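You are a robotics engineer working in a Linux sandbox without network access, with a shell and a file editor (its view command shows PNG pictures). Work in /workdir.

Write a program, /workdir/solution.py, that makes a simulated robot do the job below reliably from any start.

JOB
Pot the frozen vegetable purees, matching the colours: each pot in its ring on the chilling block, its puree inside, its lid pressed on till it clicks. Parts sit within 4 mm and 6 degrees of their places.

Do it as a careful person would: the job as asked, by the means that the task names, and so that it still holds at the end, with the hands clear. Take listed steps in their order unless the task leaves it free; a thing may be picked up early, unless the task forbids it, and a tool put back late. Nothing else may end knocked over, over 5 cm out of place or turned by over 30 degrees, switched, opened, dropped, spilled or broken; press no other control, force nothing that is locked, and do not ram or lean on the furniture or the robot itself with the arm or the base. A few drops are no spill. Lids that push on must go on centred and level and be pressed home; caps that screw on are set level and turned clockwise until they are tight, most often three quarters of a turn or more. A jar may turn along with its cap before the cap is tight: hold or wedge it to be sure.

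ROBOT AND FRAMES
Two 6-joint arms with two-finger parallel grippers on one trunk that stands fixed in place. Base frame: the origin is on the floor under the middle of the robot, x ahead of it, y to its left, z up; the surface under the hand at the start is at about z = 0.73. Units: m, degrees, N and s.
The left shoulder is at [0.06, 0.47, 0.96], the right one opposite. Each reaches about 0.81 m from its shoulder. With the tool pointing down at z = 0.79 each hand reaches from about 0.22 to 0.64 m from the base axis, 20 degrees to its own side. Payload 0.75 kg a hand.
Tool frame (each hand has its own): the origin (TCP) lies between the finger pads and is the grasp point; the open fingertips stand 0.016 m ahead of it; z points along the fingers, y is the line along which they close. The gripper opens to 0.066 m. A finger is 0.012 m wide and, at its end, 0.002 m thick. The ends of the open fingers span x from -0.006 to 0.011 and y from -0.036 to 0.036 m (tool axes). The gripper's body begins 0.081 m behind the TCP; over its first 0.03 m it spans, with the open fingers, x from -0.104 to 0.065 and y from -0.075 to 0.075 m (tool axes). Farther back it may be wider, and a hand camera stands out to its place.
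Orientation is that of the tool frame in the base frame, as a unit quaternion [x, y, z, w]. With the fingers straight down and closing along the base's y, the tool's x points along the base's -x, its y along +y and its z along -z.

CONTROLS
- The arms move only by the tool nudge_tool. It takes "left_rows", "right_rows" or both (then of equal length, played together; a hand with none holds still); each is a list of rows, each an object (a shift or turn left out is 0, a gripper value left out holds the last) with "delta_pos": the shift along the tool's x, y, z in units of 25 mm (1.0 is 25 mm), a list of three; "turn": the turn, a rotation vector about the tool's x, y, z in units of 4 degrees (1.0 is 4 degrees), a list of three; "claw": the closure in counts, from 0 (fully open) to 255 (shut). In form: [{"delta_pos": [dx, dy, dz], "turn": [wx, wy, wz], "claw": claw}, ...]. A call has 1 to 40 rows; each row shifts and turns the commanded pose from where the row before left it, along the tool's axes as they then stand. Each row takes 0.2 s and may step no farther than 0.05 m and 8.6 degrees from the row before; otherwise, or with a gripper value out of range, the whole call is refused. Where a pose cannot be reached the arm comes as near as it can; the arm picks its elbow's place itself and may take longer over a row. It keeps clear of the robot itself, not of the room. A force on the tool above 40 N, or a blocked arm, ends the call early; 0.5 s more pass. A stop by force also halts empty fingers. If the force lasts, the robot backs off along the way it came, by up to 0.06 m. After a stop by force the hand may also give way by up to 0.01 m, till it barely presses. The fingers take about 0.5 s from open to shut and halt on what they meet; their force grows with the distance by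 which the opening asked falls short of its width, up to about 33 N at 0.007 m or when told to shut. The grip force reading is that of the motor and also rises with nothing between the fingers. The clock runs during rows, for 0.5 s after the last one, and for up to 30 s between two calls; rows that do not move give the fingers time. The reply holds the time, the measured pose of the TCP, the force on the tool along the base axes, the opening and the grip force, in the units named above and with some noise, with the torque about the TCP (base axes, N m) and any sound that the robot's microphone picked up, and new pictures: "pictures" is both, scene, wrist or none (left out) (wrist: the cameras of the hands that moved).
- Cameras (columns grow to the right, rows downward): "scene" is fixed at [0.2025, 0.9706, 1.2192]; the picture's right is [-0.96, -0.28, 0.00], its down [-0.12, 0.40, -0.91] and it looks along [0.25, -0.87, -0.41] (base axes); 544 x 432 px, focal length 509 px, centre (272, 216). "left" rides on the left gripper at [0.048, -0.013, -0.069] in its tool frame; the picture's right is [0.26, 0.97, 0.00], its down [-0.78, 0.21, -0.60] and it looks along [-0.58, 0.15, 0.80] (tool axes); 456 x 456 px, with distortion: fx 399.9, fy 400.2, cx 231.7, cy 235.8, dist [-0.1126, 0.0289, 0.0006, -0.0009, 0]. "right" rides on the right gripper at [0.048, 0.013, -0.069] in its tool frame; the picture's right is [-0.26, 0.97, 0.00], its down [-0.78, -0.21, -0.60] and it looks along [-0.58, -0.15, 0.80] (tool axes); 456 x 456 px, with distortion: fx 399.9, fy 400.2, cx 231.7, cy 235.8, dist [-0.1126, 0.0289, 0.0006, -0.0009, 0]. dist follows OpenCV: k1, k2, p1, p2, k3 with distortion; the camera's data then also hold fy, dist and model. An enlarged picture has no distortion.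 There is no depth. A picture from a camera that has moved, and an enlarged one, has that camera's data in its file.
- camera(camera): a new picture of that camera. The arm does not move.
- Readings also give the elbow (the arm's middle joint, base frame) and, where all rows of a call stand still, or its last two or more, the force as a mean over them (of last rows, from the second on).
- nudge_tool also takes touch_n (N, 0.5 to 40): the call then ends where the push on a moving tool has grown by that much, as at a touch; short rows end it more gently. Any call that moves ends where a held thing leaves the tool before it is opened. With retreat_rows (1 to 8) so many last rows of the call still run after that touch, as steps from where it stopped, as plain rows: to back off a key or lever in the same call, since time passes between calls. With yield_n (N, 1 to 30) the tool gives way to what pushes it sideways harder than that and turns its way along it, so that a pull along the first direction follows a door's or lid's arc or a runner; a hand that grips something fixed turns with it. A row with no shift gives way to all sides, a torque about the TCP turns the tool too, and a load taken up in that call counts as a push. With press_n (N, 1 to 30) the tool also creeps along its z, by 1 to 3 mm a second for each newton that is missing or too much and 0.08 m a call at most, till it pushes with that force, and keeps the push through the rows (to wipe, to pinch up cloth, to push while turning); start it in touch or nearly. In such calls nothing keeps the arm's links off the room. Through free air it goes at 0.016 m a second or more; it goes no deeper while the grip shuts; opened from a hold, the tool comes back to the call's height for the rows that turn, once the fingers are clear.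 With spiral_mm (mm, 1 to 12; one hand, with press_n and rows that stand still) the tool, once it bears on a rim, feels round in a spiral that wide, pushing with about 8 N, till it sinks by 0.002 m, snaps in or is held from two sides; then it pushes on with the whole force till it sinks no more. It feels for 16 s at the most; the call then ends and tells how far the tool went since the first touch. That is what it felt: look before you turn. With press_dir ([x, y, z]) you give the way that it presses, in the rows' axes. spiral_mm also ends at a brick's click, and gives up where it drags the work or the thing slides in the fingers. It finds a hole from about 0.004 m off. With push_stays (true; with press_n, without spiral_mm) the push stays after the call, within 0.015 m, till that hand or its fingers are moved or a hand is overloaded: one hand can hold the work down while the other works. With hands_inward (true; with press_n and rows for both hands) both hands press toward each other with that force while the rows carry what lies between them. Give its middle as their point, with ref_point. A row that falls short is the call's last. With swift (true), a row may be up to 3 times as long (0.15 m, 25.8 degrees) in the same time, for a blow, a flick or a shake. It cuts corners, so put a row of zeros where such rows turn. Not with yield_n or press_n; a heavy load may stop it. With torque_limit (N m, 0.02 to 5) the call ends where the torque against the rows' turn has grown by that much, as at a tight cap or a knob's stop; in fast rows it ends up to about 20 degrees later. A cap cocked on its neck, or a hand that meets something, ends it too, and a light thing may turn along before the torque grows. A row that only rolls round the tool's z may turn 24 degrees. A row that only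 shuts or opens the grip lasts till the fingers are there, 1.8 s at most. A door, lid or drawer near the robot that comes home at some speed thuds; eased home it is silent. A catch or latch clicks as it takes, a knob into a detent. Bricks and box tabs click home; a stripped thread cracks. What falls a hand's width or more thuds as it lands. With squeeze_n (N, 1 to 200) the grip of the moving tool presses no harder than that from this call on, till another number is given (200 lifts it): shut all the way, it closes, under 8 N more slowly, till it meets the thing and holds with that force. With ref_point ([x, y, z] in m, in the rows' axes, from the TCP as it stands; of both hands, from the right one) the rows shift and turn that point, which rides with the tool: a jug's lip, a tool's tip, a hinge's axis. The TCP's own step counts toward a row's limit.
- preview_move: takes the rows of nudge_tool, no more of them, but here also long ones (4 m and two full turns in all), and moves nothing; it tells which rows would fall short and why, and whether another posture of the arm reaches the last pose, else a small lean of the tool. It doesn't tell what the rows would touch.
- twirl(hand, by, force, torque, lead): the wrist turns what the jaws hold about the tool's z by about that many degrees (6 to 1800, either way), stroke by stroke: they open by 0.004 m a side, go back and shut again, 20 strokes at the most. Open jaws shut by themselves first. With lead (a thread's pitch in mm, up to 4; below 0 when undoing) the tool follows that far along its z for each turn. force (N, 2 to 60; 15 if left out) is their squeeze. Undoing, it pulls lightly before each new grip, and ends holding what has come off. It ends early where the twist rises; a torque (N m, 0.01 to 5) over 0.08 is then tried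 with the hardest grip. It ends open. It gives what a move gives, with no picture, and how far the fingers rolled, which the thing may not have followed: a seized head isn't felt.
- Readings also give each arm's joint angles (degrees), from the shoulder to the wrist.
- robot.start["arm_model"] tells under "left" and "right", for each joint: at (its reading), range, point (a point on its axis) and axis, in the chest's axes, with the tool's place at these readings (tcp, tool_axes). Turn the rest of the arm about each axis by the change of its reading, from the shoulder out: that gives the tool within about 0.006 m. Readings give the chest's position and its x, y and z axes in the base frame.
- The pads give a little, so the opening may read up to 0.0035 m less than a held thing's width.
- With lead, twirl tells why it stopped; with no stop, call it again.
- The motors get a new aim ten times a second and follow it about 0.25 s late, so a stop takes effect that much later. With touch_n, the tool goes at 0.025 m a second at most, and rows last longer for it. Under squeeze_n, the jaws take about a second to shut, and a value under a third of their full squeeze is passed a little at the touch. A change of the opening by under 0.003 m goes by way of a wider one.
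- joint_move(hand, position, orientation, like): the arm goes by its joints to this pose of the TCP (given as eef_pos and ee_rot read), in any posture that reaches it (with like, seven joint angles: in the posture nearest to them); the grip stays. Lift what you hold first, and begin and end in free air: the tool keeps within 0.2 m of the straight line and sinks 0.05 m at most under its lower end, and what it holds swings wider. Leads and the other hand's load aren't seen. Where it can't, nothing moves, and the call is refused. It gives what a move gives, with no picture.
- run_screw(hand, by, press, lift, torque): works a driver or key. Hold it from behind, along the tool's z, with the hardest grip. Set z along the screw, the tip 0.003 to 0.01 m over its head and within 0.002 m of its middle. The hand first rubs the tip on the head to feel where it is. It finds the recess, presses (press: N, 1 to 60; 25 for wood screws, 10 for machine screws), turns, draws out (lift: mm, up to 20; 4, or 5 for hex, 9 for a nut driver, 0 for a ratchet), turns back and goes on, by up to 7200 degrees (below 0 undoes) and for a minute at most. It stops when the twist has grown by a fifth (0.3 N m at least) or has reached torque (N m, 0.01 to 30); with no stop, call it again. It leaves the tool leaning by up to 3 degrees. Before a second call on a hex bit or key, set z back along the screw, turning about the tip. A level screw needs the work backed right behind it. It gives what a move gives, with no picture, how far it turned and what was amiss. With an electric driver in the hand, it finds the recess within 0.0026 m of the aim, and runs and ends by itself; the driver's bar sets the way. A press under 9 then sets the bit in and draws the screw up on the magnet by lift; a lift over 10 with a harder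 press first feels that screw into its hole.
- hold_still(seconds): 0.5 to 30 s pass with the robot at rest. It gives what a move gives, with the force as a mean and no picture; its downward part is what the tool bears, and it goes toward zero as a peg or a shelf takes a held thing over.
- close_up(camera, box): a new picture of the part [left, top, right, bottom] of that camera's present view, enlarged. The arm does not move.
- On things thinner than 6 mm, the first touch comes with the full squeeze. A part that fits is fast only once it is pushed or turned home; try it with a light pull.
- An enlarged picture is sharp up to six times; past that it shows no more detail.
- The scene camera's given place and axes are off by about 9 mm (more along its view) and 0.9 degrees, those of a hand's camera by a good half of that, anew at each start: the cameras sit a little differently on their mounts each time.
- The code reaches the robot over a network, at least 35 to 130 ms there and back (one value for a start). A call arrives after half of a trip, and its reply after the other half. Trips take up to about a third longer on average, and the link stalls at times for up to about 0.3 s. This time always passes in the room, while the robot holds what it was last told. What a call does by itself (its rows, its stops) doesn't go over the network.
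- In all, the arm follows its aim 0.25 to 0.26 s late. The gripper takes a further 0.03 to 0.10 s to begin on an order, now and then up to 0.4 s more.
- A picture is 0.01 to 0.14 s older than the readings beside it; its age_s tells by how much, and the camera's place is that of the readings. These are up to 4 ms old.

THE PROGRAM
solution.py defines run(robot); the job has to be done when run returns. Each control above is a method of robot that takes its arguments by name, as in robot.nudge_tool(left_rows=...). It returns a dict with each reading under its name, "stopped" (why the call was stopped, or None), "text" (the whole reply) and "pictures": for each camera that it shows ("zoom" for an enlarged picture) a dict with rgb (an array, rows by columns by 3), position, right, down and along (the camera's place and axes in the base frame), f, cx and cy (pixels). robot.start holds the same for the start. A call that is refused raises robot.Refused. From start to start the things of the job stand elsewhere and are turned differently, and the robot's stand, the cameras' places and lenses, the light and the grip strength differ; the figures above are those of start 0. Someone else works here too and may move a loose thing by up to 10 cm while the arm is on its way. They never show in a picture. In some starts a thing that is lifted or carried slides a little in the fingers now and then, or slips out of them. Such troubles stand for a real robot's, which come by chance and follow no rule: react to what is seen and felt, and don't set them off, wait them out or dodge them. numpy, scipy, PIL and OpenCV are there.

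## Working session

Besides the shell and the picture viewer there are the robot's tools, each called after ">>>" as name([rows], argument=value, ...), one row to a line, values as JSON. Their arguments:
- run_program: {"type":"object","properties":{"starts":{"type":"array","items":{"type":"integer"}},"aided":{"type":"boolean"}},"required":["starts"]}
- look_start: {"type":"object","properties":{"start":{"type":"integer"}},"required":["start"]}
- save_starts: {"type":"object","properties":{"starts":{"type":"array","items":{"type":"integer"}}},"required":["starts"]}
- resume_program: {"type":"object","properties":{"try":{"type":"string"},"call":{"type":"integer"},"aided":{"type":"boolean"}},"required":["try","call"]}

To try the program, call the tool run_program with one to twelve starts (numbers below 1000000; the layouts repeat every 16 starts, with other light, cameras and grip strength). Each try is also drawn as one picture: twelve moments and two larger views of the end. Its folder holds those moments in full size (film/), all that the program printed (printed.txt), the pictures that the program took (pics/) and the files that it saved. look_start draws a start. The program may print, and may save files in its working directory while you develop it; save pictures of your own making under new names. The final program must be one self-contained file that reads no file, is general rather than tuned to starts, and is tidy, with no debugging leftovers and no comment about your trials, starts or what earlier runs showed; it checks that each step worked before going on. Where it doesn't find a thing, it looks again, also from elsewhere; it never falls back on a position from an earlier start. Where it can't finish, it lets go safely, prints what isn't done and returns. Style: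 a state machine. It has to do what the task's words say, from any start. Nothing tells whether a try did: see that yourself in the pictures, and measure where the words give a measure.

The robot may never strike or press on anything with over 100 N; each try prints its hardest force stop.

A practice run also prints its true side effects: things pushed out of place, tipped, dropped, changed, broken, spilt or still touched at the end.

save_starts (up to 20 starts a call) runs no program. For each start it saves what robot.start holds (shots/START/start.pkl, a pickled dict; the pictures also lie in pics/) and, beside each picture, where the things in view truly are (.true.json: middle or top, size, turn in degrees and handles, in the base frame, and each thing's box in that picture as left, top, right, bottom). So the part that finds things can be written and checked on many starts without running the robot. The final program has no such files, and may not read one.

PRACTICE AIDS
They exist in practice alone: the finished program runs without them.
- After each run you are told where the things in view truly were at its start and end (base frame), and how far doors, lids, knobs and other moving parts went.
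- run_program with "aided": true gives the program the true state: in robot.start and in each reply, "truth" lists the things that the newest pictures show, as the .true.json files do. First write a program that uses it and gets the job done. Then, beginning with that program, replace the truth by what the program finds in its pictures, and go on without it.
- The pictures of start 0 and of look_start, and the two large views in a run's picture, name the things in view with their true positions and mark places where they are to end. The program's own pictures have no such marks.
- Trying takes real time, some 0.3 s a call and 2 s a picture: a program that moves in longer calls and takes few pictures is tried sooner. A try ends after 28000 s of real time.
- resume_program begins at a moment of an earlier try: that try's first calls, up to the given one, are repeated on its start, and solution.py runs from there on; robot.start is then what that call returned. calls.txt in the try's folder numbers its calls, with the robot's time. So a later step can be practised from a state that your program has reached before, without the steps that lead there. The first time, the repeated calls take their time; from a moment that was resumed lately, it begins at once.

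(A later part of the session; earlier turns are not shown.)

>>> run_program(starts=[0,1,2,3,5,6,9,10,11,12,13,14], aided=true)

```text
start 0: the program ran to its end; ended at 1243 s after 652 calls; force stops 0; side effects: none; picture: runs/016_start0/film.png
truly, at the start (base frame, m): chilling block middle [0.53, 0.0, 0.74], turned -90.0 degrees; orange freezer pot middle [0.632, 0.284, 0.761], turned 42.0 degrees; frozen carrot puree middle [0.4, 0.077, 0.745], turned 176.0 degrees; green freezer pot middle [0.754, 0.276, 0.752], turned 87.0 degrees; frozen pea puree middle [0.595, -0.341, 0.754], turned 99.0 degrees; red freezer pot middle [0.599, 0.197, 0.761], turned -46.0 degrees; frozen tomato puree middle [0.418, 0.227, 0.754], turned 103.0 degrees; yellow freezer pot middle [0.565, 0.383, 0.761], turned -5.0 degrees; frozen pumpkin puree middle [0.493, 0.484, 0.745], turned -127.0 degrees; white freezer pot middle [0.682, 0.457, 0.757], turned -99.0 degrees; frozen potato puree middle [0.503, -0.422, 0.754], turned 104.0 degrees; purple freezer pot middle [0.374, 0.324, 0.757], turned 33.0 degrees; frozen beetroot puree middle [0.323, 0.006, 0.745], turned -178.0 degrees; orange pot lid middle [0.669, -0.468, 0.742], turned 18.0 degrees; green pot lid middle [0.398, -0.15, 0.743], turned 175.0 degrees; red pot lid middle [0.537, -0.179, 0.747], turned -24.0 degrees
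truly, at the end (base frame, m): chilling block middle [0.535, 0.002, 0.74], turned -91.0 degrees; orange freezer pot middle [0.578, 0.083, 0.758], turned 22.0 degrees; green freezer pot middle [0.576, 0.0, 0.758], turned 58.0 degrees; red freezer pot middle [0.575, -0.081, 0.758], turned -93.0 degrees; yellow freezer pot middle [0.493, 0.084, 0.758], turned -40.0 degrees; frozen pumpkin puree middle [0.493, 0.083, 0.755], turned -165.0 degrees; white freezer pot middle [0.493, 0.002, 0.758], turned -141.0 degrees; purple freezer pot middle [0.49, -0.08, 0.758], turned 98.0 degrees; orange pot lid middle [0.578, 0.083, 0.776], turned 40.0 degrees; green pot lid middle [0.576, 0.0, 0.776], turned 133.0 degrees; red pot lid middle [0.575, -0.081, 0.776], turned -26.0 degrees; yellow pot lid middle [0.493, 0.084, 0.776], turned -19.0 degrees; white pot lid middle [0.493, 0.002, 0.776], turned -127.0 degrees; purple pot lid middle [0.49, -0.08, 0.776], turned -105.0 degrees; beech board middle [0.53, 0.305, 0.734], turned -90.0 degrees; beech board middle [0.53, -0.305, 0.734], turned -90.0 degrees
[652] !!! All six pots are filled and their lids have clicked. | real 1368 s, cpu 99 s, calls 652

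start 1: the program ran to its end; ended at 1444 s after 733 calls; force stops 1, the hardest at 41 N; side effects: none; picture: runs/016_start1/film.png
truly, at the start (base frame, m): chilling block middle [0.53, 0.0, 0.74], turned -90.0 degrees; orange freezer pot middle [0.515, 0.498, 0.752], turned 25.0 degrees; frozen carrot puree middle [0.376, 0.006, 0.745], turned -96.0 degrees; green freezer pot middle [0.761, 0.351, 0.752], turned 53.0 degrees; frozen pea puree middle [0.374, -0.255, 0.75], turned -127.0 degrees; red freezer pot middle [0.539, 0.169, 0.761], turned -91.0 degrees; frozen tomato puree middle [0.369, 0.079, 0.745], turned -176.0 degrees; yellow freezer pot middle [0.649, 0.514, 0.752], turned 42.0 degrees; frozen pumpkin puree middle [0.621, 0.299, 0.754], turned -36.0 degrees; white freezer pot middle [0.53, 0.335, 0.761], turned -13.0 degrees; frozen potato puree middle [0.446, -0.35, 0.754], turned 52.0 degrees; purple freezer pot middle [0.438, 0.313, 0.761], turned -109.0 degrees; frozen beetroot puree middle [0.724, 0.258, 0.745], turned -23.0 degrees; orange pot lid middle [0.527, -0.429, 0.747], turned -25.0 degrees; green pot lid middle [0.718, -0.527, 0.738], turned 48.0 degrees; red pot lid middle [0.695, -0.278, 0.743], turned -8.0 degrees
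truly, at the end (base frame, m): chilling block middle [0.531, 0.0, 0.74], turned -90.0 degrees; orange freezer pot middle [0.574, 0.082, 0.758], turned -4.0 degrees; frozen carrot puree middle [0.571, 0.083, 0.755], turned -69.0 degrees; green freezer pot middle [0.571, -0.001, 0.758], turned 18.0 degrees; red freezer pot middle [0.572, -0.083, 0.758], turned 120.0 degrees; yellow freezer pot middle [0.488, 0.082, 0.758], turned -5.0 degrees; white freezer pot middle [0.489, -0.001, 0.758], turned -41.0 degrees; purple freezer pot middle [0.488, -0.083, 0.758], turned -103.0 degrees; frozen beetroot puree middle [0.796, 0.265, 0.745], turned -23.0 degrees; orange pot lid middle [0.589, 0.1, 0.776], turned 64.0 degrees; green pot lid middle [0.571, -0.001, 0.776], turned 95.0 degrees; red pot lid middle [0.572, -0.083, 0.776], turned 18.0 degrees; yellow pot lid middle [0.488, 0.082, 0.776], turned -111.0 degrees; white pot lid middle [0.489, -0.001, 0.776], turned 152.0 degrees; purple pot lid middle [0.335, -0.105, 0.738], turned -85.0 degrees; beech board middle [0.53, -0.305, 0.734], turned -90.0 degrees
[733] !!! Not done: purple puree, orange lid, purple lid | real 1534 s, cpu 132 s, calls 733

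start 2: the program ran to its end; ended at 1194 s after 612 calls; force stops 0; side effects: none; picture: runs/016_start2/film.png
truly, at the start (base frame, m): chilling block middle [0.555, 0.015, 0.74], turned -88.0 degrees; orange freezer pot middle [0.246, 0.306, 0.752], turned -13.0 degrees; frozen carrot puree middle [0.402, 0.035, 0.745], turned 12.0 degrees; green freezer pot middle [0.624, 0.52, 0.752], turned -95.0 degrees; frozen pea puree middle [0.338, -0.462, 0.745], turned 58.0 degrees; red freezer pot middle [0.514, 0.274, 0.761], turned 104.0 degrees; frozen tomato puree middle [0.637, 0.239, 0.754], turned 87.0 degrees; yellow freezer pot middle [0.639, 0.314, 0.761], turned 79.0 degrees; frozen pumpkin puree middle [0.519, 0.483, 0.745], turned 123.0 degrees; white freezer pot middle [0.748, 0.347, 0.752], turned -129.0 degrees; frozen potato puree middle [0.334, 0.02, 0.745], turned 21.0 degrees; purple freezer pot middle [0.368, 0.214, 0.756], turned -124.0 degrees; frozen beetroot puree middle [0.434, 0.414, 0.754], turned 97.0 degrees; orange pot lid middle [0.632, -0.557, 0.738], turned 91.0 degrees; green pot lid middle [0.399, -0.152, 0.743], turned 44.0 degrees; red pot lid middle [0.653, -0.405, 0.747], turned -114.0 degrees
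truly, at the end (base frame, m): chilling block middle [0.565, 0.012, 0.74], turned -90.0 degrees; orange freezer pot middle [0.606, 0.094, 0.758], turned 77.0 degrees; green freezer pot middle [0.608, 0.011, 0.758], turned -109.0 degrees; red freezer pot middle [0.607, -0.071, 0.758], turned 37.0 degrees; yellow freezer pot middle [0.522, 0.092, 0.758], turned 58.0 degrees; frozen pumpkin puree middle [0.522, 0.094, 0.755], turned 90.0 degrees; white freezer pot middle [0.522, 0.01, 0.758], turned -166.0 degrees; purple freezer pot middle [0.524, -0.072, 0.758], turned -50.0 degrees; orange pot lid middle [0.606, 0.094, 0.776], turned 134.0 degrees; green pot lid middle [0.608, 0.011, 0.776], turned 60.0 degrees; red pot lid middle [0.607, -0.071, 0.776], turned -91.0 degrees; yellow pot lid middle [0.522, 0.092, 0.776], turned 94.0 degrees; white pot lid middle [0.522, 0.01, 0.776], turned -48.0 degrees; purple pot lid middle [0.524, -0.072, 0.776], turned 45.0 degrees; beech board middle [0.53, 0.305, 0.734], turned -90.0 degrees; beech board middle [0.53, -0.305, 0.734], turned -90.0 degrees
[612] !!! All six pots are filled and their lids have clicked. | real 1343 s, cpu 105 s, calls 612

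start 3: the program ran to its end; ended at 1604 s after 829 calls; force stops 0; side effects: none; picture: runs/016_start3/film.png
truly, at the start (base frame, m): chilling block middle [0.524, 0.006, 0.74], turned -81.0 degrees; orange freezer pot middle [0.547, 0.463, 0.757], turned 108.0 degrees; frozen carrot puree middle [0.367, -0.166, 0.745], turned -80.0 degrees; green freezer pot middle [0.339, 0.248, 0.752], turned 126.0 degrees; frozen pea puree middle [0.458, -0.51, 0.745], turned 18.0 degrees; red freezer pot middle [0.298, 0.029, 0.752], turned -12.0 degrees; frozen tomato puree middle [0.561, 0.208, 0.754], turned 115.0 degrees; yellow freezer pot middle [0.737, 0.304, 0.752], turned -150.0 degrees; frozen pumpkin puree middle [0.375, 0.404, 0.75], turned -3.0 degrees; white freezer pot middle [0.78, 0.427, 0.752], turned 108.0 degrees; frozen potato puree middle [0.374, -0.047, 0.745], turned -56.0 degrees; purple freezer pot middle [0.489, 0.237, 0.761], turned -66.0 degrees; frozen beetroot puree middle [0.325, 0.121, 0.745], turned 138.0 degrees; orange pot lid middle [0.643, -0.515, 0.738], turned 45.0 degrees; green pot lid middle [0.613, -0.389, 0.747], turned -163.0 degrees; red pot lid middle [0.332, -0.282, 0.738], turned -112.0 degrees
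truly, at the end (base frame, m): chilling block middle [0.525, 0.007, 0.74], turned -81.0 degrees; green freezer pot middle [0.567, 0.012, 0.758], turned -156.0 degrees; red freezer pot middle [0.579, -0.068, 0.758], turned -49.0 degrees; yellow freezer pot middle [0.471, 0.082, 0.758], turned 152.0 degrees; frozen pumpkin puree middle [0.469, 0.08, 0.755], turned 67.0 degrees; white freezer pot middle [0.485, 0.0, 0.758], turned 102.0 degrees; frozen potato puree middle [0.374, -0.047, 0.745], turned -56.0 degrees; purple freezer pot middle [0.497, -0.079, 0.758], turned -43.0 degrees; orange pot lid middle [0.536, 0.11, 0.776], turned 89.0 degrees; green pot lid middle [0.567, 0.012, 0.776], turned -151.0 degrees; red pot lid middle [0.579, -0.068, 0.776], turned -154.0 degrees; yellow pot lid middle [0.526, -0.17, 0.747], turned -5.0 degrees; white pot lid middle [0.483, -0.391, 0.747], turned -149.0 degrees; purple pot lid middle [0.497, -0.079, 0.776], turned -145.0 degrees; pepper shaker middle [0.3, 0.75, 0.774], turned -110.0 degrees; beech board middle [0.53, -0.305, 0.734], turned -90.0 degrees
[829] !!! Not done: white pot, white puree, orange lid, white lid, yellow lid | real 1739 s, cpu 143 s, calls 829

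start 5: the program ran to its end; ended at 1238 s after 640 calls; force stops 0; side effects: none; picture: runs/016_start5/film.png
truly, at the start (base frame, m): chilling block middle [0.553, 0.009, 0.74], turned -97.0 degrees; orange freezer pot middle [0.587, 0.296, 0.761], turned 10.0 degrees; frozen carrot puree middle [0.4, 0.099, 0.745], turned -123.0 degrees; green freezer pot middle [0.759, 0.282, 0.752], turned -37.0 degrees; frozen pea puree middle [0.375, -0.203, 0.75], turned 2.0 degrees; red freezer pot middle [0.425, 0.492, 0.752], turned -103.0 degrees; frozen tomato puree middle [0.618, 0.504, 0.745], turned 22.0 degrees; yellow freezer pot middle [0.479, 0.215, 0.761], turned 49.0 degrees; frozen pumpkin puree middle [0.299, 0.361, 0.745], turned -3.0 degrees; white freezer pot middle [0.73, 0.382, 0.752], turned -46.0 degrees; frozen potato puree middle [0.557, -0.169, 0.754], turned -132.0 degrees; purple freezer pot middle [0.288, 0.172, 0.752], turned 18.0 degrees; frozen beetroot puree middle [0.33, -0.007, 0.745], turned -109.0 degrees; orange pot lid middle [0.544, -0.392, 0.747], turned -126.0 degrees; green pot lid middle [0.543, -0.5, 0.738], turned -58.0 degrees; red pot lid middle [0.376, -0.112, 0.738], turned -104.0 degrees
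truly, at the end (base frame, m): chilling block middle [0.554, 0.008, 0.74], turned -98.0 degrees; orange freezer pot middle [0.608, 0.084, 0.758], turned 7.0 degrees; green freezer pot middle [0.595, 0.001, 0.758], turned -59.0 degrees; red freezer pot middle [0.585, -0.078, 0.758], turned 179.0 degrees; yellow freezer pot middle [0.523, 0.096, 0.758], turned 38.0 degrees; white freezer pot middle [0.512, 0.014, 0.758], turned -83.0 degrees; purple freezer pot middle [0.501, -0.068, 0.758], turned -3.0 degrees; orange pot lid middle [0.608, 0.084, 0.776], turned -42.0 degrees; green pot lid middle [0.595, 0.001, 0.776], turned -33.0 degrees; red pot lid middle [0.585, -0.078, 0.776], turned -142.0 degrees; yellow pot lid middle [0.523, 0.096, 0.776], turned 8.0 degrees; white pot lid middle [0.512, 0.014, 0.776], turned 145.0 degrees; purple pot lid middle [0.501, -0.068, 0.776], turned -158.0 degrees; beech board middle [0.53, 0.305, 0.734], turned -90.0 degrees; beech board middle [0.53, -0.305, 0.734], turned -90.0 degrees
[640] !!! All six pots are filled and their lids have clicked. | real 1332 s, cpu 100 s, calls 640

start 6: the program ran to its end; ended at 1047 s after 569 calls; force stops 0; side effects: none; picture: runs/016_start6/film.png
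truly, at the start (base frame, m): chilling block middle [0.48, -0.002, 0.74], turned 0.0 degrees; orange freezer pot middle [0.323, 0.17, 0.752], turned 26.0 degrees; frozen carrot puree middle [0.368, -0.507, 0.745], turned -98.0 degrees; green freezer pot middle [0.759, 0.411, 0.752], turned 87.0 degrees; frozen pea puree middle [0.352, -0.391, 0.745], turned -21.0 degrees; red freezer pot middle [0.449, 0.431, 0.761], turned 102.0 degrees; frozen tomato puree middle [0.603, 0.414, 0.754], turned -85.0 degrees; yellow freezer pot middle [0.522, 0.31, 0.761], turned 12.0 degrees; frozen pumpkin puree middle [0.296, 0.254, 0.745], turned 44.0 degrees; white freezer pot middle [0.541, 0.436, 0.761], turned -173.0 degrees; frozen potato puree middle [0.45, -0.274, 0.754], turned 75.0 degrees; purple freezer pot middle [0.689, 0.32, 0.757], turned -2.0 degrees; frozen beetroot puree middle [0.317, 0.326, 0.745], turned -85.0 degrees; orange pot lid middle [0.728, -0.463, 0.738], turned -70.0 degrees; green pot lid middle [0.558, -0.506, 0.738], turned -25.0 degrees; red pot lid middle [0.473, -0.151, 0.744], turned 160.0 degrees
truly, at the end (base frame, m): chilling block middle [0.481, -0.003, 0.74], turned 0.0 degrees; orange freezer pot middle [0.399, 0.037, 0.758], turned 43.0 degrees; frozen carrot puree middle [0.398, 0.036, 0.755], turned -152.0 degrees; green freezer pot middle [0.48, 0.039, 0.758], turned 21.0 degrees; frozen pea puree middle [0.478, 0.038, 0.755], turned -27.0 degrees; red freezer pot middle [0.562, 0.04, 0.758], turned 88.0 degrees; yellow freezer pot middle [0.4, -0.046, 0.758], turned -21.0 degrees; frozen pumpkin puree middle [0.397, -0.046, 0.755], turned 65.0 degrees; white freezer pot middle [0.482, -0.046, 0.758], turned 160.0 degrees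; frozen potato puree middle [0.483, -0.046, 0.755], turned 81.0 degrees; purple freezer pot middle [0.563, -0.045, 0.758], turned 180.0 degrees; orange pot lid middle [0.399, 0.037, 0.776], turned -16.0 degrees; green pot lid middle [0.48, 0.039, 0.776], turned 40.0 degrees; red pot lid middle [0.562, 0.04, 0.776], turned 126.0 degrees; yellow pot lid middle [0.4, -0.046, 0.776], turned 1.0 degrees; white pot lid middle [0.482, -0.046, 0.776], turned -64.0 degrees
[569] !!! All six pots are filled and their lids have clicked. | real 1162 s, cpu 84 s, calls 569

start 9: the program ran to its end; ended at 1289 s after 670 calls; force stops 0; side effects: none; picture: runs/016_start9/film.png
truly, at the start (base frame, m): chilling block middle [0.571, 0.007, 0.74], turned -89.0 degrees; orange freezer pot middle [0.393, 0.146, 0.757], turned 164.0 degrees; frozen carrot puree middle [0.463, -0.422, 0.754], turned -100.0 degrees; green freezer pot middle [0.511, 0.491, 0.752], turned -86.0 degrees; frozen pea puree middle [0.546, -0.228, 0.754], turned 153.0 degrees; red freezer pot middle [0.441, 0.308, 0.761], turned -31.0 degrees; frozen tomato puree middle [0.442, 0.415, 0.754], turned 75.0 degrees; yellow freezer pot middle [0.61, 0.294, 0.761], turned -149.0 degrees; frozen pumpkin puree middle [0.71, 0.27, 0.745], turned -129.0 degrees; white freezer pot middle [0.531, 0.266, 0.761], turned -173.0 degrees; frozen potato puree middle [0.332, -0.179, 0.745], turned 70.0 degrees; purple freezer pot middle [0.306, 0.191, 0.752], turned 3.0 degrees; frozen beetroot puree middle [0.373, 0.027, 0.745], turned -116.0 degrees; orange pot lid middle [0.67, -0.492, 0.738], turned 167.0 degrees; green pot lid middle [0.281, -0.299, 0.738], turned -82.0 degrees; red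 pot lid middle [0.432, -0.312, 0.747], turned -180.0 degrees
truly, at the end (base frame, m): chilling block middle [0.573, 0.006, 0.74], turned -90.0 degrees; orange freezer pot middle [0.614, 0.089, 0.758], turned -166.0 degrees; green freezer pot middle [0.615, 0.006, 0.758], turned -53.0 degrees; red freezer pot middle [0.614, -0.077, 0.758], turned -111.0 degrees; yellow freezer pot middle [0.531, 0.089, 0.758], turned -170.0 degrees; frozen pumpkin puree middle [0.531, 0.087, 0.755], turned -153.0 degrees; white freezer pot middle [0.53, 0.005, 0.758], turned 176.0 degrees; purple freezer pot middle [0.532, -0.077, 0.758], turned -17.0 degrees; orange pot lid middle [0.614, 0.089, 0.776], turned -122.0 degrees; green pot lid middle [0.615, 0.006, 0.776], turned 38.0 degrees; red pot lid middle [0.614, -0.077, 0.776], turned 143.0 degrees; yellow pot lid middle [0.531, 0.089, 0.776], turned 88.0 degrees; white pot lid middle [0.53, 0.005, 0.776], turned 30.0 degrees; purple pot lid middle [0.532, -0.077, 0.776], turned -85.0 degrees; beech board middle [0.53, 0.305, 0.734], turned -90.0 degrees; beech board middle [0.53, -0.305, 0.734], turned -90.0 degrees
[670] !!! All six pots are filled and their lids have clicked. | real 1415 s, cpu 107 s, calls 670

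start 10: the program ran to its end; ended at 1306 s after 687 calls; force stops 0; side effects: none; picture: runs/016_start10/film.png
truly, at the start (base frame, m): chilling block middle [0.53, 0.0, 0.74], turned -90.0 degrees; orange freezer pot middle [0.485, 0.312, 0.761], turned 3.0 degrees; frozen carrot puree middle [0.458, -0.463, 0.75], turned 31.0 degrees; green freezer pot middle [0.386, 0.489, 0.752], turned 166.0 degrees; frozen pea puree middle [0.772, -0.402, 0.745], turned -60.0 degrees; red freezer pot middle [0.536, 0.508, 0.752], turned -57.0 degrees; frozen tomato puree middle [0.628, 0.387, 0.754], turned -142.0 degrees; yellow freezer pot middle [0.375, 0.302, 0.758], turned 64.0 degrees; frozen pumpkin puree middle [0.315, 0.15, 0.745], turned 58.0 degrees; white freezer pot middle [0.748, 0.4, 0.752], turned -87.0 degrees; frozen potato puree middle [0.36, -0.042, 0.745], turned 109.0 degrees; purple freezer pot middle [0.66, 0.305, 0.761], turned 105.0 degrees; frozen beetroot puree middle [0.479, 0.401, 0.754], turned 62.0 degrees; orange pot lid middle [0.523, -0.175, 0.747], turned -170.0 degrees; green pot lid middle [0.336, -0.3, 0.738], turned 149.0 degrees; red pot lid middle [0.342, 0.071, 0.738], turned -157.0 degrees
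truly, at the end (base frame, m): chilling block middle [0.53, 0.0, 0.74], turned -90.0 degrees; orange freezer pot middle [0.573, 0.082, 0.758], turned 7.0 degrees; green freezer pot middle [0.571, 0.001, 0.758], turned 172.0 degrees; yellow freezer pot middle [0.487, 0.082, 0.758], turned 100.0 degrees; frozen pumpkin puree middle [0.488, 0.081, 0.755], turned 79.0 degrees; white freezer pot middle [0.488, -0.001, 0.758], turned -129.0 degrees; purple freezer pot middle [0.488, -0.083, 0.758], turned 102.0 degrees; orange pot lid middle [0.573, 0.082, 0.776], turned -105.0 degrees; green pot lid middle [0.571, 0.001, 0.776], turned -142.0 degrees; red pot lid middle [0.571, -0.083, 0.776], turned -180.0 degrees; yellow pot lid middle [0.487, 0.082, 0.776], turned -44.0 degrees; white pot lid middle [0.488, -0.001, 0.776], turned -143.0 degrees; purple pot lid middle [0.488, -0.083, 0.776], turned 103.0 degrees; pepper shaker middle [0.3, 0.75, 0.774], turned -110.0 degrees; salt shaker middle [0.29, 0.83, 0.774], turned -80.0 degrees; beech board middle [0.53, 0.305, 0.734], turned -90.0 degrees
[687] !!! All six pots are filled and their lids have clicked. | real 1446 s, cpu 106 s, calls 687

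start 11: the program ran to its end; ended at 990 s after 538 calls; force stops 0; side effects: none; picture: runs/016_start11/film.png
truly, at the start (base frame, m): chilling block middle [0.382, 0.018, 0.74], turned -1.0 degrees; orange freezer pot middle [0.369, 0.184, 0.757], turned 38.0 degrees; frozen carrot puree middle [0.362, -0.125, 0.745], turned 0.0 degrees; green freezer pot middle [0.424, 0.466, 0.757], turned -5.0 degrees; frozen pea puree middle [0.331, -0.3, 0.745], turned -94.0 degrees; red freezer pot middle [0.559, 0.436, 0.761], turned -98.0 degrees; frozen tomato puree middle [0.474, 0.3, 0.754], turned 145.0 degrees; yellow freezer pot middle [0.616, 0.014, 0.752], turned 164.0 degrees; frozen pumpkin puree middle [0.561, 0.101, 0.745], turned -107.0 degrees; white freezer pot middle [0.715, 0.521, 0.752], turned 6.0 degrees; frozen potato puree middle [0.479, -0.317, 0.754], turned 85.0 degrees; purple freezer pot middle [0.6, 0.353, 0.761], turned -93.0 degrees; frozen beetroot puree middle [0.317, 0.4, 0.745], turned 95.0 degrees; orange pot lid middle [0.612, -0.244, 0.747], turned 69.0 degrees; green pot lid middle [0.305, -0.377, 0.738], turned 65.0 degrees; red pot lid middle [0.48, -0.177, 0.747], turned 117.0 degrees
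truly, at the end (base frame, m): chilling block middle [0.382, 0.018, 0.74], turned -1.0 degrees; orange freezer pot middle [0.3, 0.062, 0.758], turned 53.0 degrees; frozen carrot puree middle [0.302, 0.06, 0.755], turned -8.0 degrees; green freezer pot middle [0.384, 0.059, 0.758], turned -58.0 degrees; frozen pea puree middle [0.382, 0.057, 0.755], turned -79.0 degrees; red freezer pot middle [0.465, 0.058, 0.758], turned -136.0 degrees; frozen tomato puree middle [0.464, 0.059, 0.755], turned 136.0 degrees; yellow freezer pot middle [0.3, -0.021, 0.758], turned 130.0 degrees; frozen pumpkin puree middle [0.3, -0.021, 0.755], turned -168.0 degrees; white freezer pot middle [0.38, -0.024, 0.758], turned -51.0 degrees; frozen potato puree middle [0.382, -0.022, 0.755], turned 112.0 degrees; purple freezer pot middle [0.462, -0.025, 0.758], turned -130.0 degrees; orange pot lid middle [0.3, 0.062, 0.776], turned 108.0 degrees; green pot lid middle [0.384, 0.059, 0.776], turned 53.0 degrees; red pot lid middle [0.465, 0.058, 0.776], turned 119.0 degrees; yellow pot lid middle [0.3, -0.021, 0.776], turned 39.0 degrees
[538] !!! All six pots are filled and their lids have clicked. | real 1098 s, cpu 76 s, calls 538

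start 12: the program ran to its end; ended at 1430 s after 770 calls; force stops 0; side effects: none; picture: runs/016_start12/film.png
truly, at the start (base frame, m): chilling block middle [0.546, 0.018, 0.74], turned -94.0 degrees; orange freezer pot middle [0.391, 0.215, 0.761], turned -18.0 degrees; frozen carrot puree middle [0.462, -0.338, 0.754], turned 96.0 degrees; green freezer pot middle [0.632, 0.301, 0.761], turned 7.0 degrees; frozen pea puree middle [0.432, -0.178, 0.754], turned 7.0 degrees; red freezer pot middle [0.403, 0.029, 0.752], turned 119.0 degrees; frozen tomato puree middle [0.325, 0.068, 0.745], turned -57.0 degrees; yellow freezer pot middle [0.526, 0.325, 0.761], turned 170.0 degrees; frozen pumpkin puree middle [0.444, 0.316, 0.754], turned 60.0 degrees; white freezer pot middle [0.422, 0.511, 0.752], turned 85.0 degrees; frozen potato puree middle [0.594, -0.393, 0.754], turned 90.0 degrees; purple freezer pot middle [0.75, 0.44, 0.752], turned -36.0 degrees; frozen beetroot puree middle [0.314, 0.47, 0.745], turned -114.0 degrees; orange pot lid middle [0.728, -0.291, 0.738], turned 96.0 degrees; green pot lid middle [0.488, -0.463, 0.743], turned -156.0 degrees; red pot lid middle [0.528, -0.175, 0.747], turned -107.0 degrees
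truly, at the end (base frame, m): chilling block middle [0.547, 0.019, 0.74], turned -94.0 degrees; orange freezer pot middle [0.595, 0.099, 0.758], turned 8.0 degrees; green freezer pot middle [0.59, 0.016, 0.758], turned 10.0 degrees; red freezer pot middle [0.581, -0.065, 0.758], turned 103.0 degrees; yellow freezer pot middle [0.509, 0.102, 0.758], turned 139.0 degrees; white freezer pot middle [0.504, 0.023, 0.758], turned 60.0 degrees; purple freezer pot middle [0.499, -0.062, 0.758], turned -83.0 degrees; orange pot lid middle [0.595, 0.099, 0.776], turned -162.0 degrees; green pot lid middle [0.59, 0.016, 0.776], turned -2.0 degrees; red pot lid middle [0.581, -0.065, 0.776], turned -99.0 degrees; yellow pot lid middle [0.509, 0.102, 0.776], turned -172.0 degrees; white pot lid middle [0.504, 0.023, 0.776], turned -6.0 degrees; purple pot lid middle [0.499, -0.062, 0.776], turned -20.0 degrees; pepper shaker middle [0.3, 0.75, 0.774], turned -110.0 degrees; beech board middle [0.53, 0.305, 0.734], turned -90.0 degrees; beech board middle [0.53, -0.305, 0.734], turned -90.0 degrees
[770] !!! All six pots are filled and their lids have clicked. | real 1591 s, cpu 118 s, calls 770

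start 13: the program ran to its end; ended at 975 s after 520 calls; force stops 0; side effects: none; picture: runs/016_start13/film.png
truly, at the start (base frame, m): chilling block middle [0.46, -0.024, 0.74], turned 11.0 degrees; orange freezer pot middle [0.355, 0.235, 0.752], turned 132.0 degrees; frozen carrot puree middle [0.495, -0.537, 0.745], turned 2.0 degrees; green freezer pot middle [0.524, 0.147, 0.757], turned 122.0 degrees; frozen pea puree middle [0.647, -0.386, 0.754], turned 2.0 degrees; red freezer pot middle [0.386, 0.318, 0.761], turned -94.0 degrees; frozen tomato puree middle [0.617, 0.172, 0.754], turned -157.0 degrees; yellow freezer pot middle [0.688, 0.34, 0.757], turned 172.0 degrees; frozen pumpkin puree middle [0.537, 0.458, 0.75], turned 97.0 degrees; white freezer pot middle [0.539, 0.277, 0.761], turned -101.0 degrees; frozen potato puree middle [0.536, -0.21, 0.754], turned 105.0 degrees; purple freezer pot middle [0.382, 0.145, 0.757], turned 14.0 degrees; frozen beetroot puree middle [0.393, 0.439, 0.754], turned -10.0 degrees; orange pot lid middle [0.603, -0.528, 0.738], turned 171.0 degrees; green pot lid middle [0.54, -0.296, 0.747], turned 157.0 degrees; red pot lid middle [0.29, -0.196, 0.738], turned 163.0 degrees
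truly, at the end (base frame, m): chilling block middle [0.461, -0.023, 0.74], turned 11.0 degrees; orange freezer pot middle [0.374, 0.003, 0.758], turned 106.0 degrees; frozen carrot puree middle [0.373, 0.003, 0.755], turned 78.0 degrees; green freezer pot middle [0.453, 0.017, 0.758], turned 119.0 degrees; frozen pea puree middle [0.451, 0.017, 0.755], turned 45.0 degrees; red freezer pot middle [0.533, 0.033, 0.758], turned -82.0 degrees; frozen tomato puree middle [0.534, 0.035, 0.755], turned -173.0 degrees; yellow freezer pot middle [0.388, -0.082, 0.758], turned 129.0 degrees; frozen pumpkin puree middle [0.387, -0.08, 0.755], turned 19.0 degrees; white freezer pot middle [0.47, -0.066, 0.758], turned -110.0 degrees; frozen potato puree middle [0.469, -0.064, 0.755], turned 129.0 degrees; orange pot lid middle [0.374, 0.003, 0.776], turned -126.0 degrees; green pot lid middle [0.453, 0.017, 0.776], turned -142.0 degrees; red pot lid middle [0.533, 0.033, 0.776], turned 100.0 degrees; yellow pot lid middle [0.388, -0.082, 0.776], turned 141.0 degrees; white pot lid middle [0.47, -0.066, 0.776], turned -69.0 degrees
[520] !!! All six pots are filled and their lids have clicked. | real 1089 s, cpu 76 s, calls 520

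start 14: the program ran to its end; ended at 1197 s after 636 calls; force stops 0; side effects: none; picture: runs/016_start14/film.png
truly, at the start (base frame, m): chilling block middle [0.535, 0.005, 0.74], turned -92.0 degrees; orange freezer pot middle [0.452, 0.284, 0.761], turned -135.0 degrees; frozen carrot puree middle [0.407, -0.471, 0.745], turned 44.0 degrees; green freezer pot middle [0.604, 0.508, 0.752], turned -123.0 degrees; frozen pea puree middle [0.504, -0.405, 0.754], turned 101.0 degrees; red freezer pot middle [0.371, 0.192, 0.757], turned -83.0 degrees; frozen tomato puree middle [0.53, 0.185, 0.754], turned 83.0 degrees; yellow freezer pot middle [0.277, 0.284, 0.752], turned 93.0 degrees; frozen pumpkin puree middle [0.683, 0.299, 0.75], turned 12.0 degrees; white freezer pot middle [0.514, 0.459, 0.758], turned 75.0 degrees; frozen potato puree middle [0.551, -0.575, 0.745], turned -10.0 degrees; purple freezer pot middle [0.777, 0.346, 0.752], turned -107.0 degrees; frozen beetroot puree middle [0.394, 0.05, 0.745], turned -74.0 degrees; orange pot lid middle [0.56, -0.281, 0.747], turned -70.0 degrees; green pot lid middle [0.361, -0.319, 0.738], turned 89.0 degrees; red pot lid middle [0.299, -0.153, 0.738], turned -146.0 degrees
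truly, at the end (base frame, m): chilling block middle [0.538, 0.003, 0.74], turned -93.0 degrees; orange freezer pot middle [0.583, 0.085, 0.758], turned -118.0 degrees; green freezer pot middle [0.58, 0.001, 0.758], turned -124.0 degrees; red freezer pot middle [0.576, -0.081, 0.758], turned -120.0 degrees; yellow freezer pot middle [0.499, 0.086, 0.758], turned 132.0 degrees; frozen pumpkin puree middle [0.501, 0.087, 0.755], turned -63.0 degrees; white freezer pot middle [0.496, 0.005, 0.758], turned 12.0 degrees; purple freezer pot middle [0.493, -0.076, 0.758], turned -140.0 degrees; orange pot lid middle [0.583, 0.085, 0.776], turned 28.0 degrees; green pot lid middle [0.58, 0.001, 0.776], turned -16.0 degrees; red pot lid middle [0.576, -0.081, 0.776], turned 160.0 degrees; yellow pot lid middle [0.499, 0.086, 0.776], turned 61.0 degrees; white pot lid middle [0.496, 0.005, 0.776], turned -4.0 degrees; purple pot lid middle [0.493, -0.076, 0.776], turned 110.0 degrees; beech board middle [0.53, -0.305, 0.734], turned -90.0 degrees; beech board middle [0.53, 0.305, 0.734], turned -90.0 degrees
[636] !!! All six pots are filled and their lids have clicked. | real 1298 s, cpu 92 s, calls 636
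```

```bash
cd /workdir; for r in runs/016*; do echo == ${r#*start}; grep '!!!' $r/notes.txt | sed 's/!!! //; s/; the commanded pose is now the measured one//' | cut -c1-150; done
```

```text
== 0
[322] purple puree, grasp: the part has left the fingers
[339] purple puree, aim: the part does not show between the fingers
[421] red lid, carry: it cannot be set down as it is held
[453] red lid, press: it did not click
[619] yellow lid, press: it did not click
[652] All six pots are filled and their lids have clicked.
== 1
[87] red pot, insert: it does not go down all the way
[132] green pot, insert: it does not go down all the way
[320] purple puree, grasp: it does not show under the hand
[324] blocked purple puree [0.797 0.268 0.745] [0. 0. 1.]
[363] blocked purple puree [0.802 0.266 0.735] [0. 0. 1.]
[394] blocked purple puree [0.802 0.266 0.735] [0. 0. 1.]
[396] red lid, approach: it is not where it was
[471] blocked purple puree [0.799 0.267 0.746] [0. 0. 1.]
[499] blocked purple puree [0.802 0.266 0.736] [0. 0. 1.]
[541] orange lid, press: it did not click
[560] orange lid, press: it did not click
[571] orange lid, aim: stopped in row 5 (left hand): the force on the tool passed its limit at 41 N (the readings are from after the stop)
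[573] orange lid, carry: it cannot be set down as it is held
[575] orange lid, carry: it cannot be set down as it is held
[577] orange lid, carry: it cannot be set down as it is held
[650] orange lid, search: it is nowhere to be seen
[671] white lid, press: it did not click
[695] blocked purple puree [0.802 0.267 0.736] [0. 0. 1.]
[726] blocked purple puree [0.802 0.266 0.735] [0. 0. 1.]
[733] Not done: purple puree, orange lid, purple lid
== 10
[435] green lid, carry: it cannot be set down as it is held
[437] green lid, carry: it cannot be set down as it is held
[439] green lid, carry: it cannot be set down as it is held
[441] green lid, carry: it cannot be set down as it is held
[480] green lid, carry: it cannot be set down as it is held
[560] orange lid, press: it did not click
[595] purple lid, press: it did not click
[606] purple lid, press: it did not click
[687] All six pots are filled and their lids have clicked.
== 11
[252] orange puree, aim: the part does not show between the fingers
[456] purple lid, press: it did not click
[538] All six pots are filled and their lids have clicked.
== 12
[322] purple puree, search: stopped in row 4 (right hand): the arm was blocked (upper arm on something outside)
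[380] purple puree, grasp: stopped in row 8 (left hand): the held thing left the tool
[447] yellow puree, grasp: the part has left the fingers
[459] yellow puree, grasp: stopped in row 8 (left hand): the held thing left the tool
[505] red lid, press: it did not click
[586] orange lid, press: it did not click
[595] orange lid, press: it did not click
[608] orange lid, press: it did not click
[693] white lid, press: it did not click
[719] yellow lid, carry: it cannot be set down as it is held
[770] All six pots are filled and their lids have clicked.
== 13
[385] green lid, press: it did not click
[441] purple lid, press: it did not click
[520] All six pots are filled and their lids have clicked.
== 14
[47] red pot, grasp: it does not show under the hand
[134] orange pot, insert: it does not go down all the way
[519] orange lid, press: it did not click
[636] All six pots are filled and their lids have clicked.
== 2
[53] red pot, grasp: the fingers did not close on it
[57] red pot, approach: it is not where it was
[473] orange lid, press: it did not click
[477] orange lid, aim: the block is not where it was
[482] orange lid, aim: the block is not where it was
[492] orange lid, carry: it cannot be set down as it is held
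[612] All six pots are filled and their lids have clicked.
== 3
[154] white pot, aim: stopped in row 6 (left hand): the held thing left the tool
[214] white pot, search: it is nowhere to be seen
[274] white pot, search: it is nowhere to be seen
[412] purple puree, aim: the block is not where it was
[502] green lid, press: it did not click
[564] orange lid, press: it did not click
[574] orange lid, press: it did not click
[583] orange lid, press: it did not click
[585] orange lid, carry: it cannot be set down as it is held
[587] orange lid, carry: it cannot be set down as it is held
[589] orange lid, carry: it cannot be set down as it is held
[665] orange lid, search: it is nowhere to be seen
[707] yellow lid, aim: the block is not where it was
[711] yellow lid, aim: the block is not where it was
[725] yellow lid, find_block: the block does not show
[739] yellow lid, find_block: the block does not show
[753] yellow lid, find_block: the block does not show
[767] yellow lid, find_block: the block does not show
[825] blocked yellow lid [ 0.527 -0.175  0.749] [-0. -0. -1.]
[829] Not done: white pot, white puree, orange lid, white lid, yellow lid
== 5
[133] orange pot, insert: it does not go down all the way
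[510] orange lid, press: it did not click
[640] All six pots are filled and their lids have clicked.
== 6
[76] green pot, grasp: it does not show under the hand
[190] white pot, insert: it does not go down all the way
[569] All six pots are filled and their lids have clicked.
== 9
[118] green pot, insert: it does not go down all the way
[556] orange lid, press: it did not click
[618] white lid, press: it did not click
[670] All six pots are filled and their lids have clicked.
```

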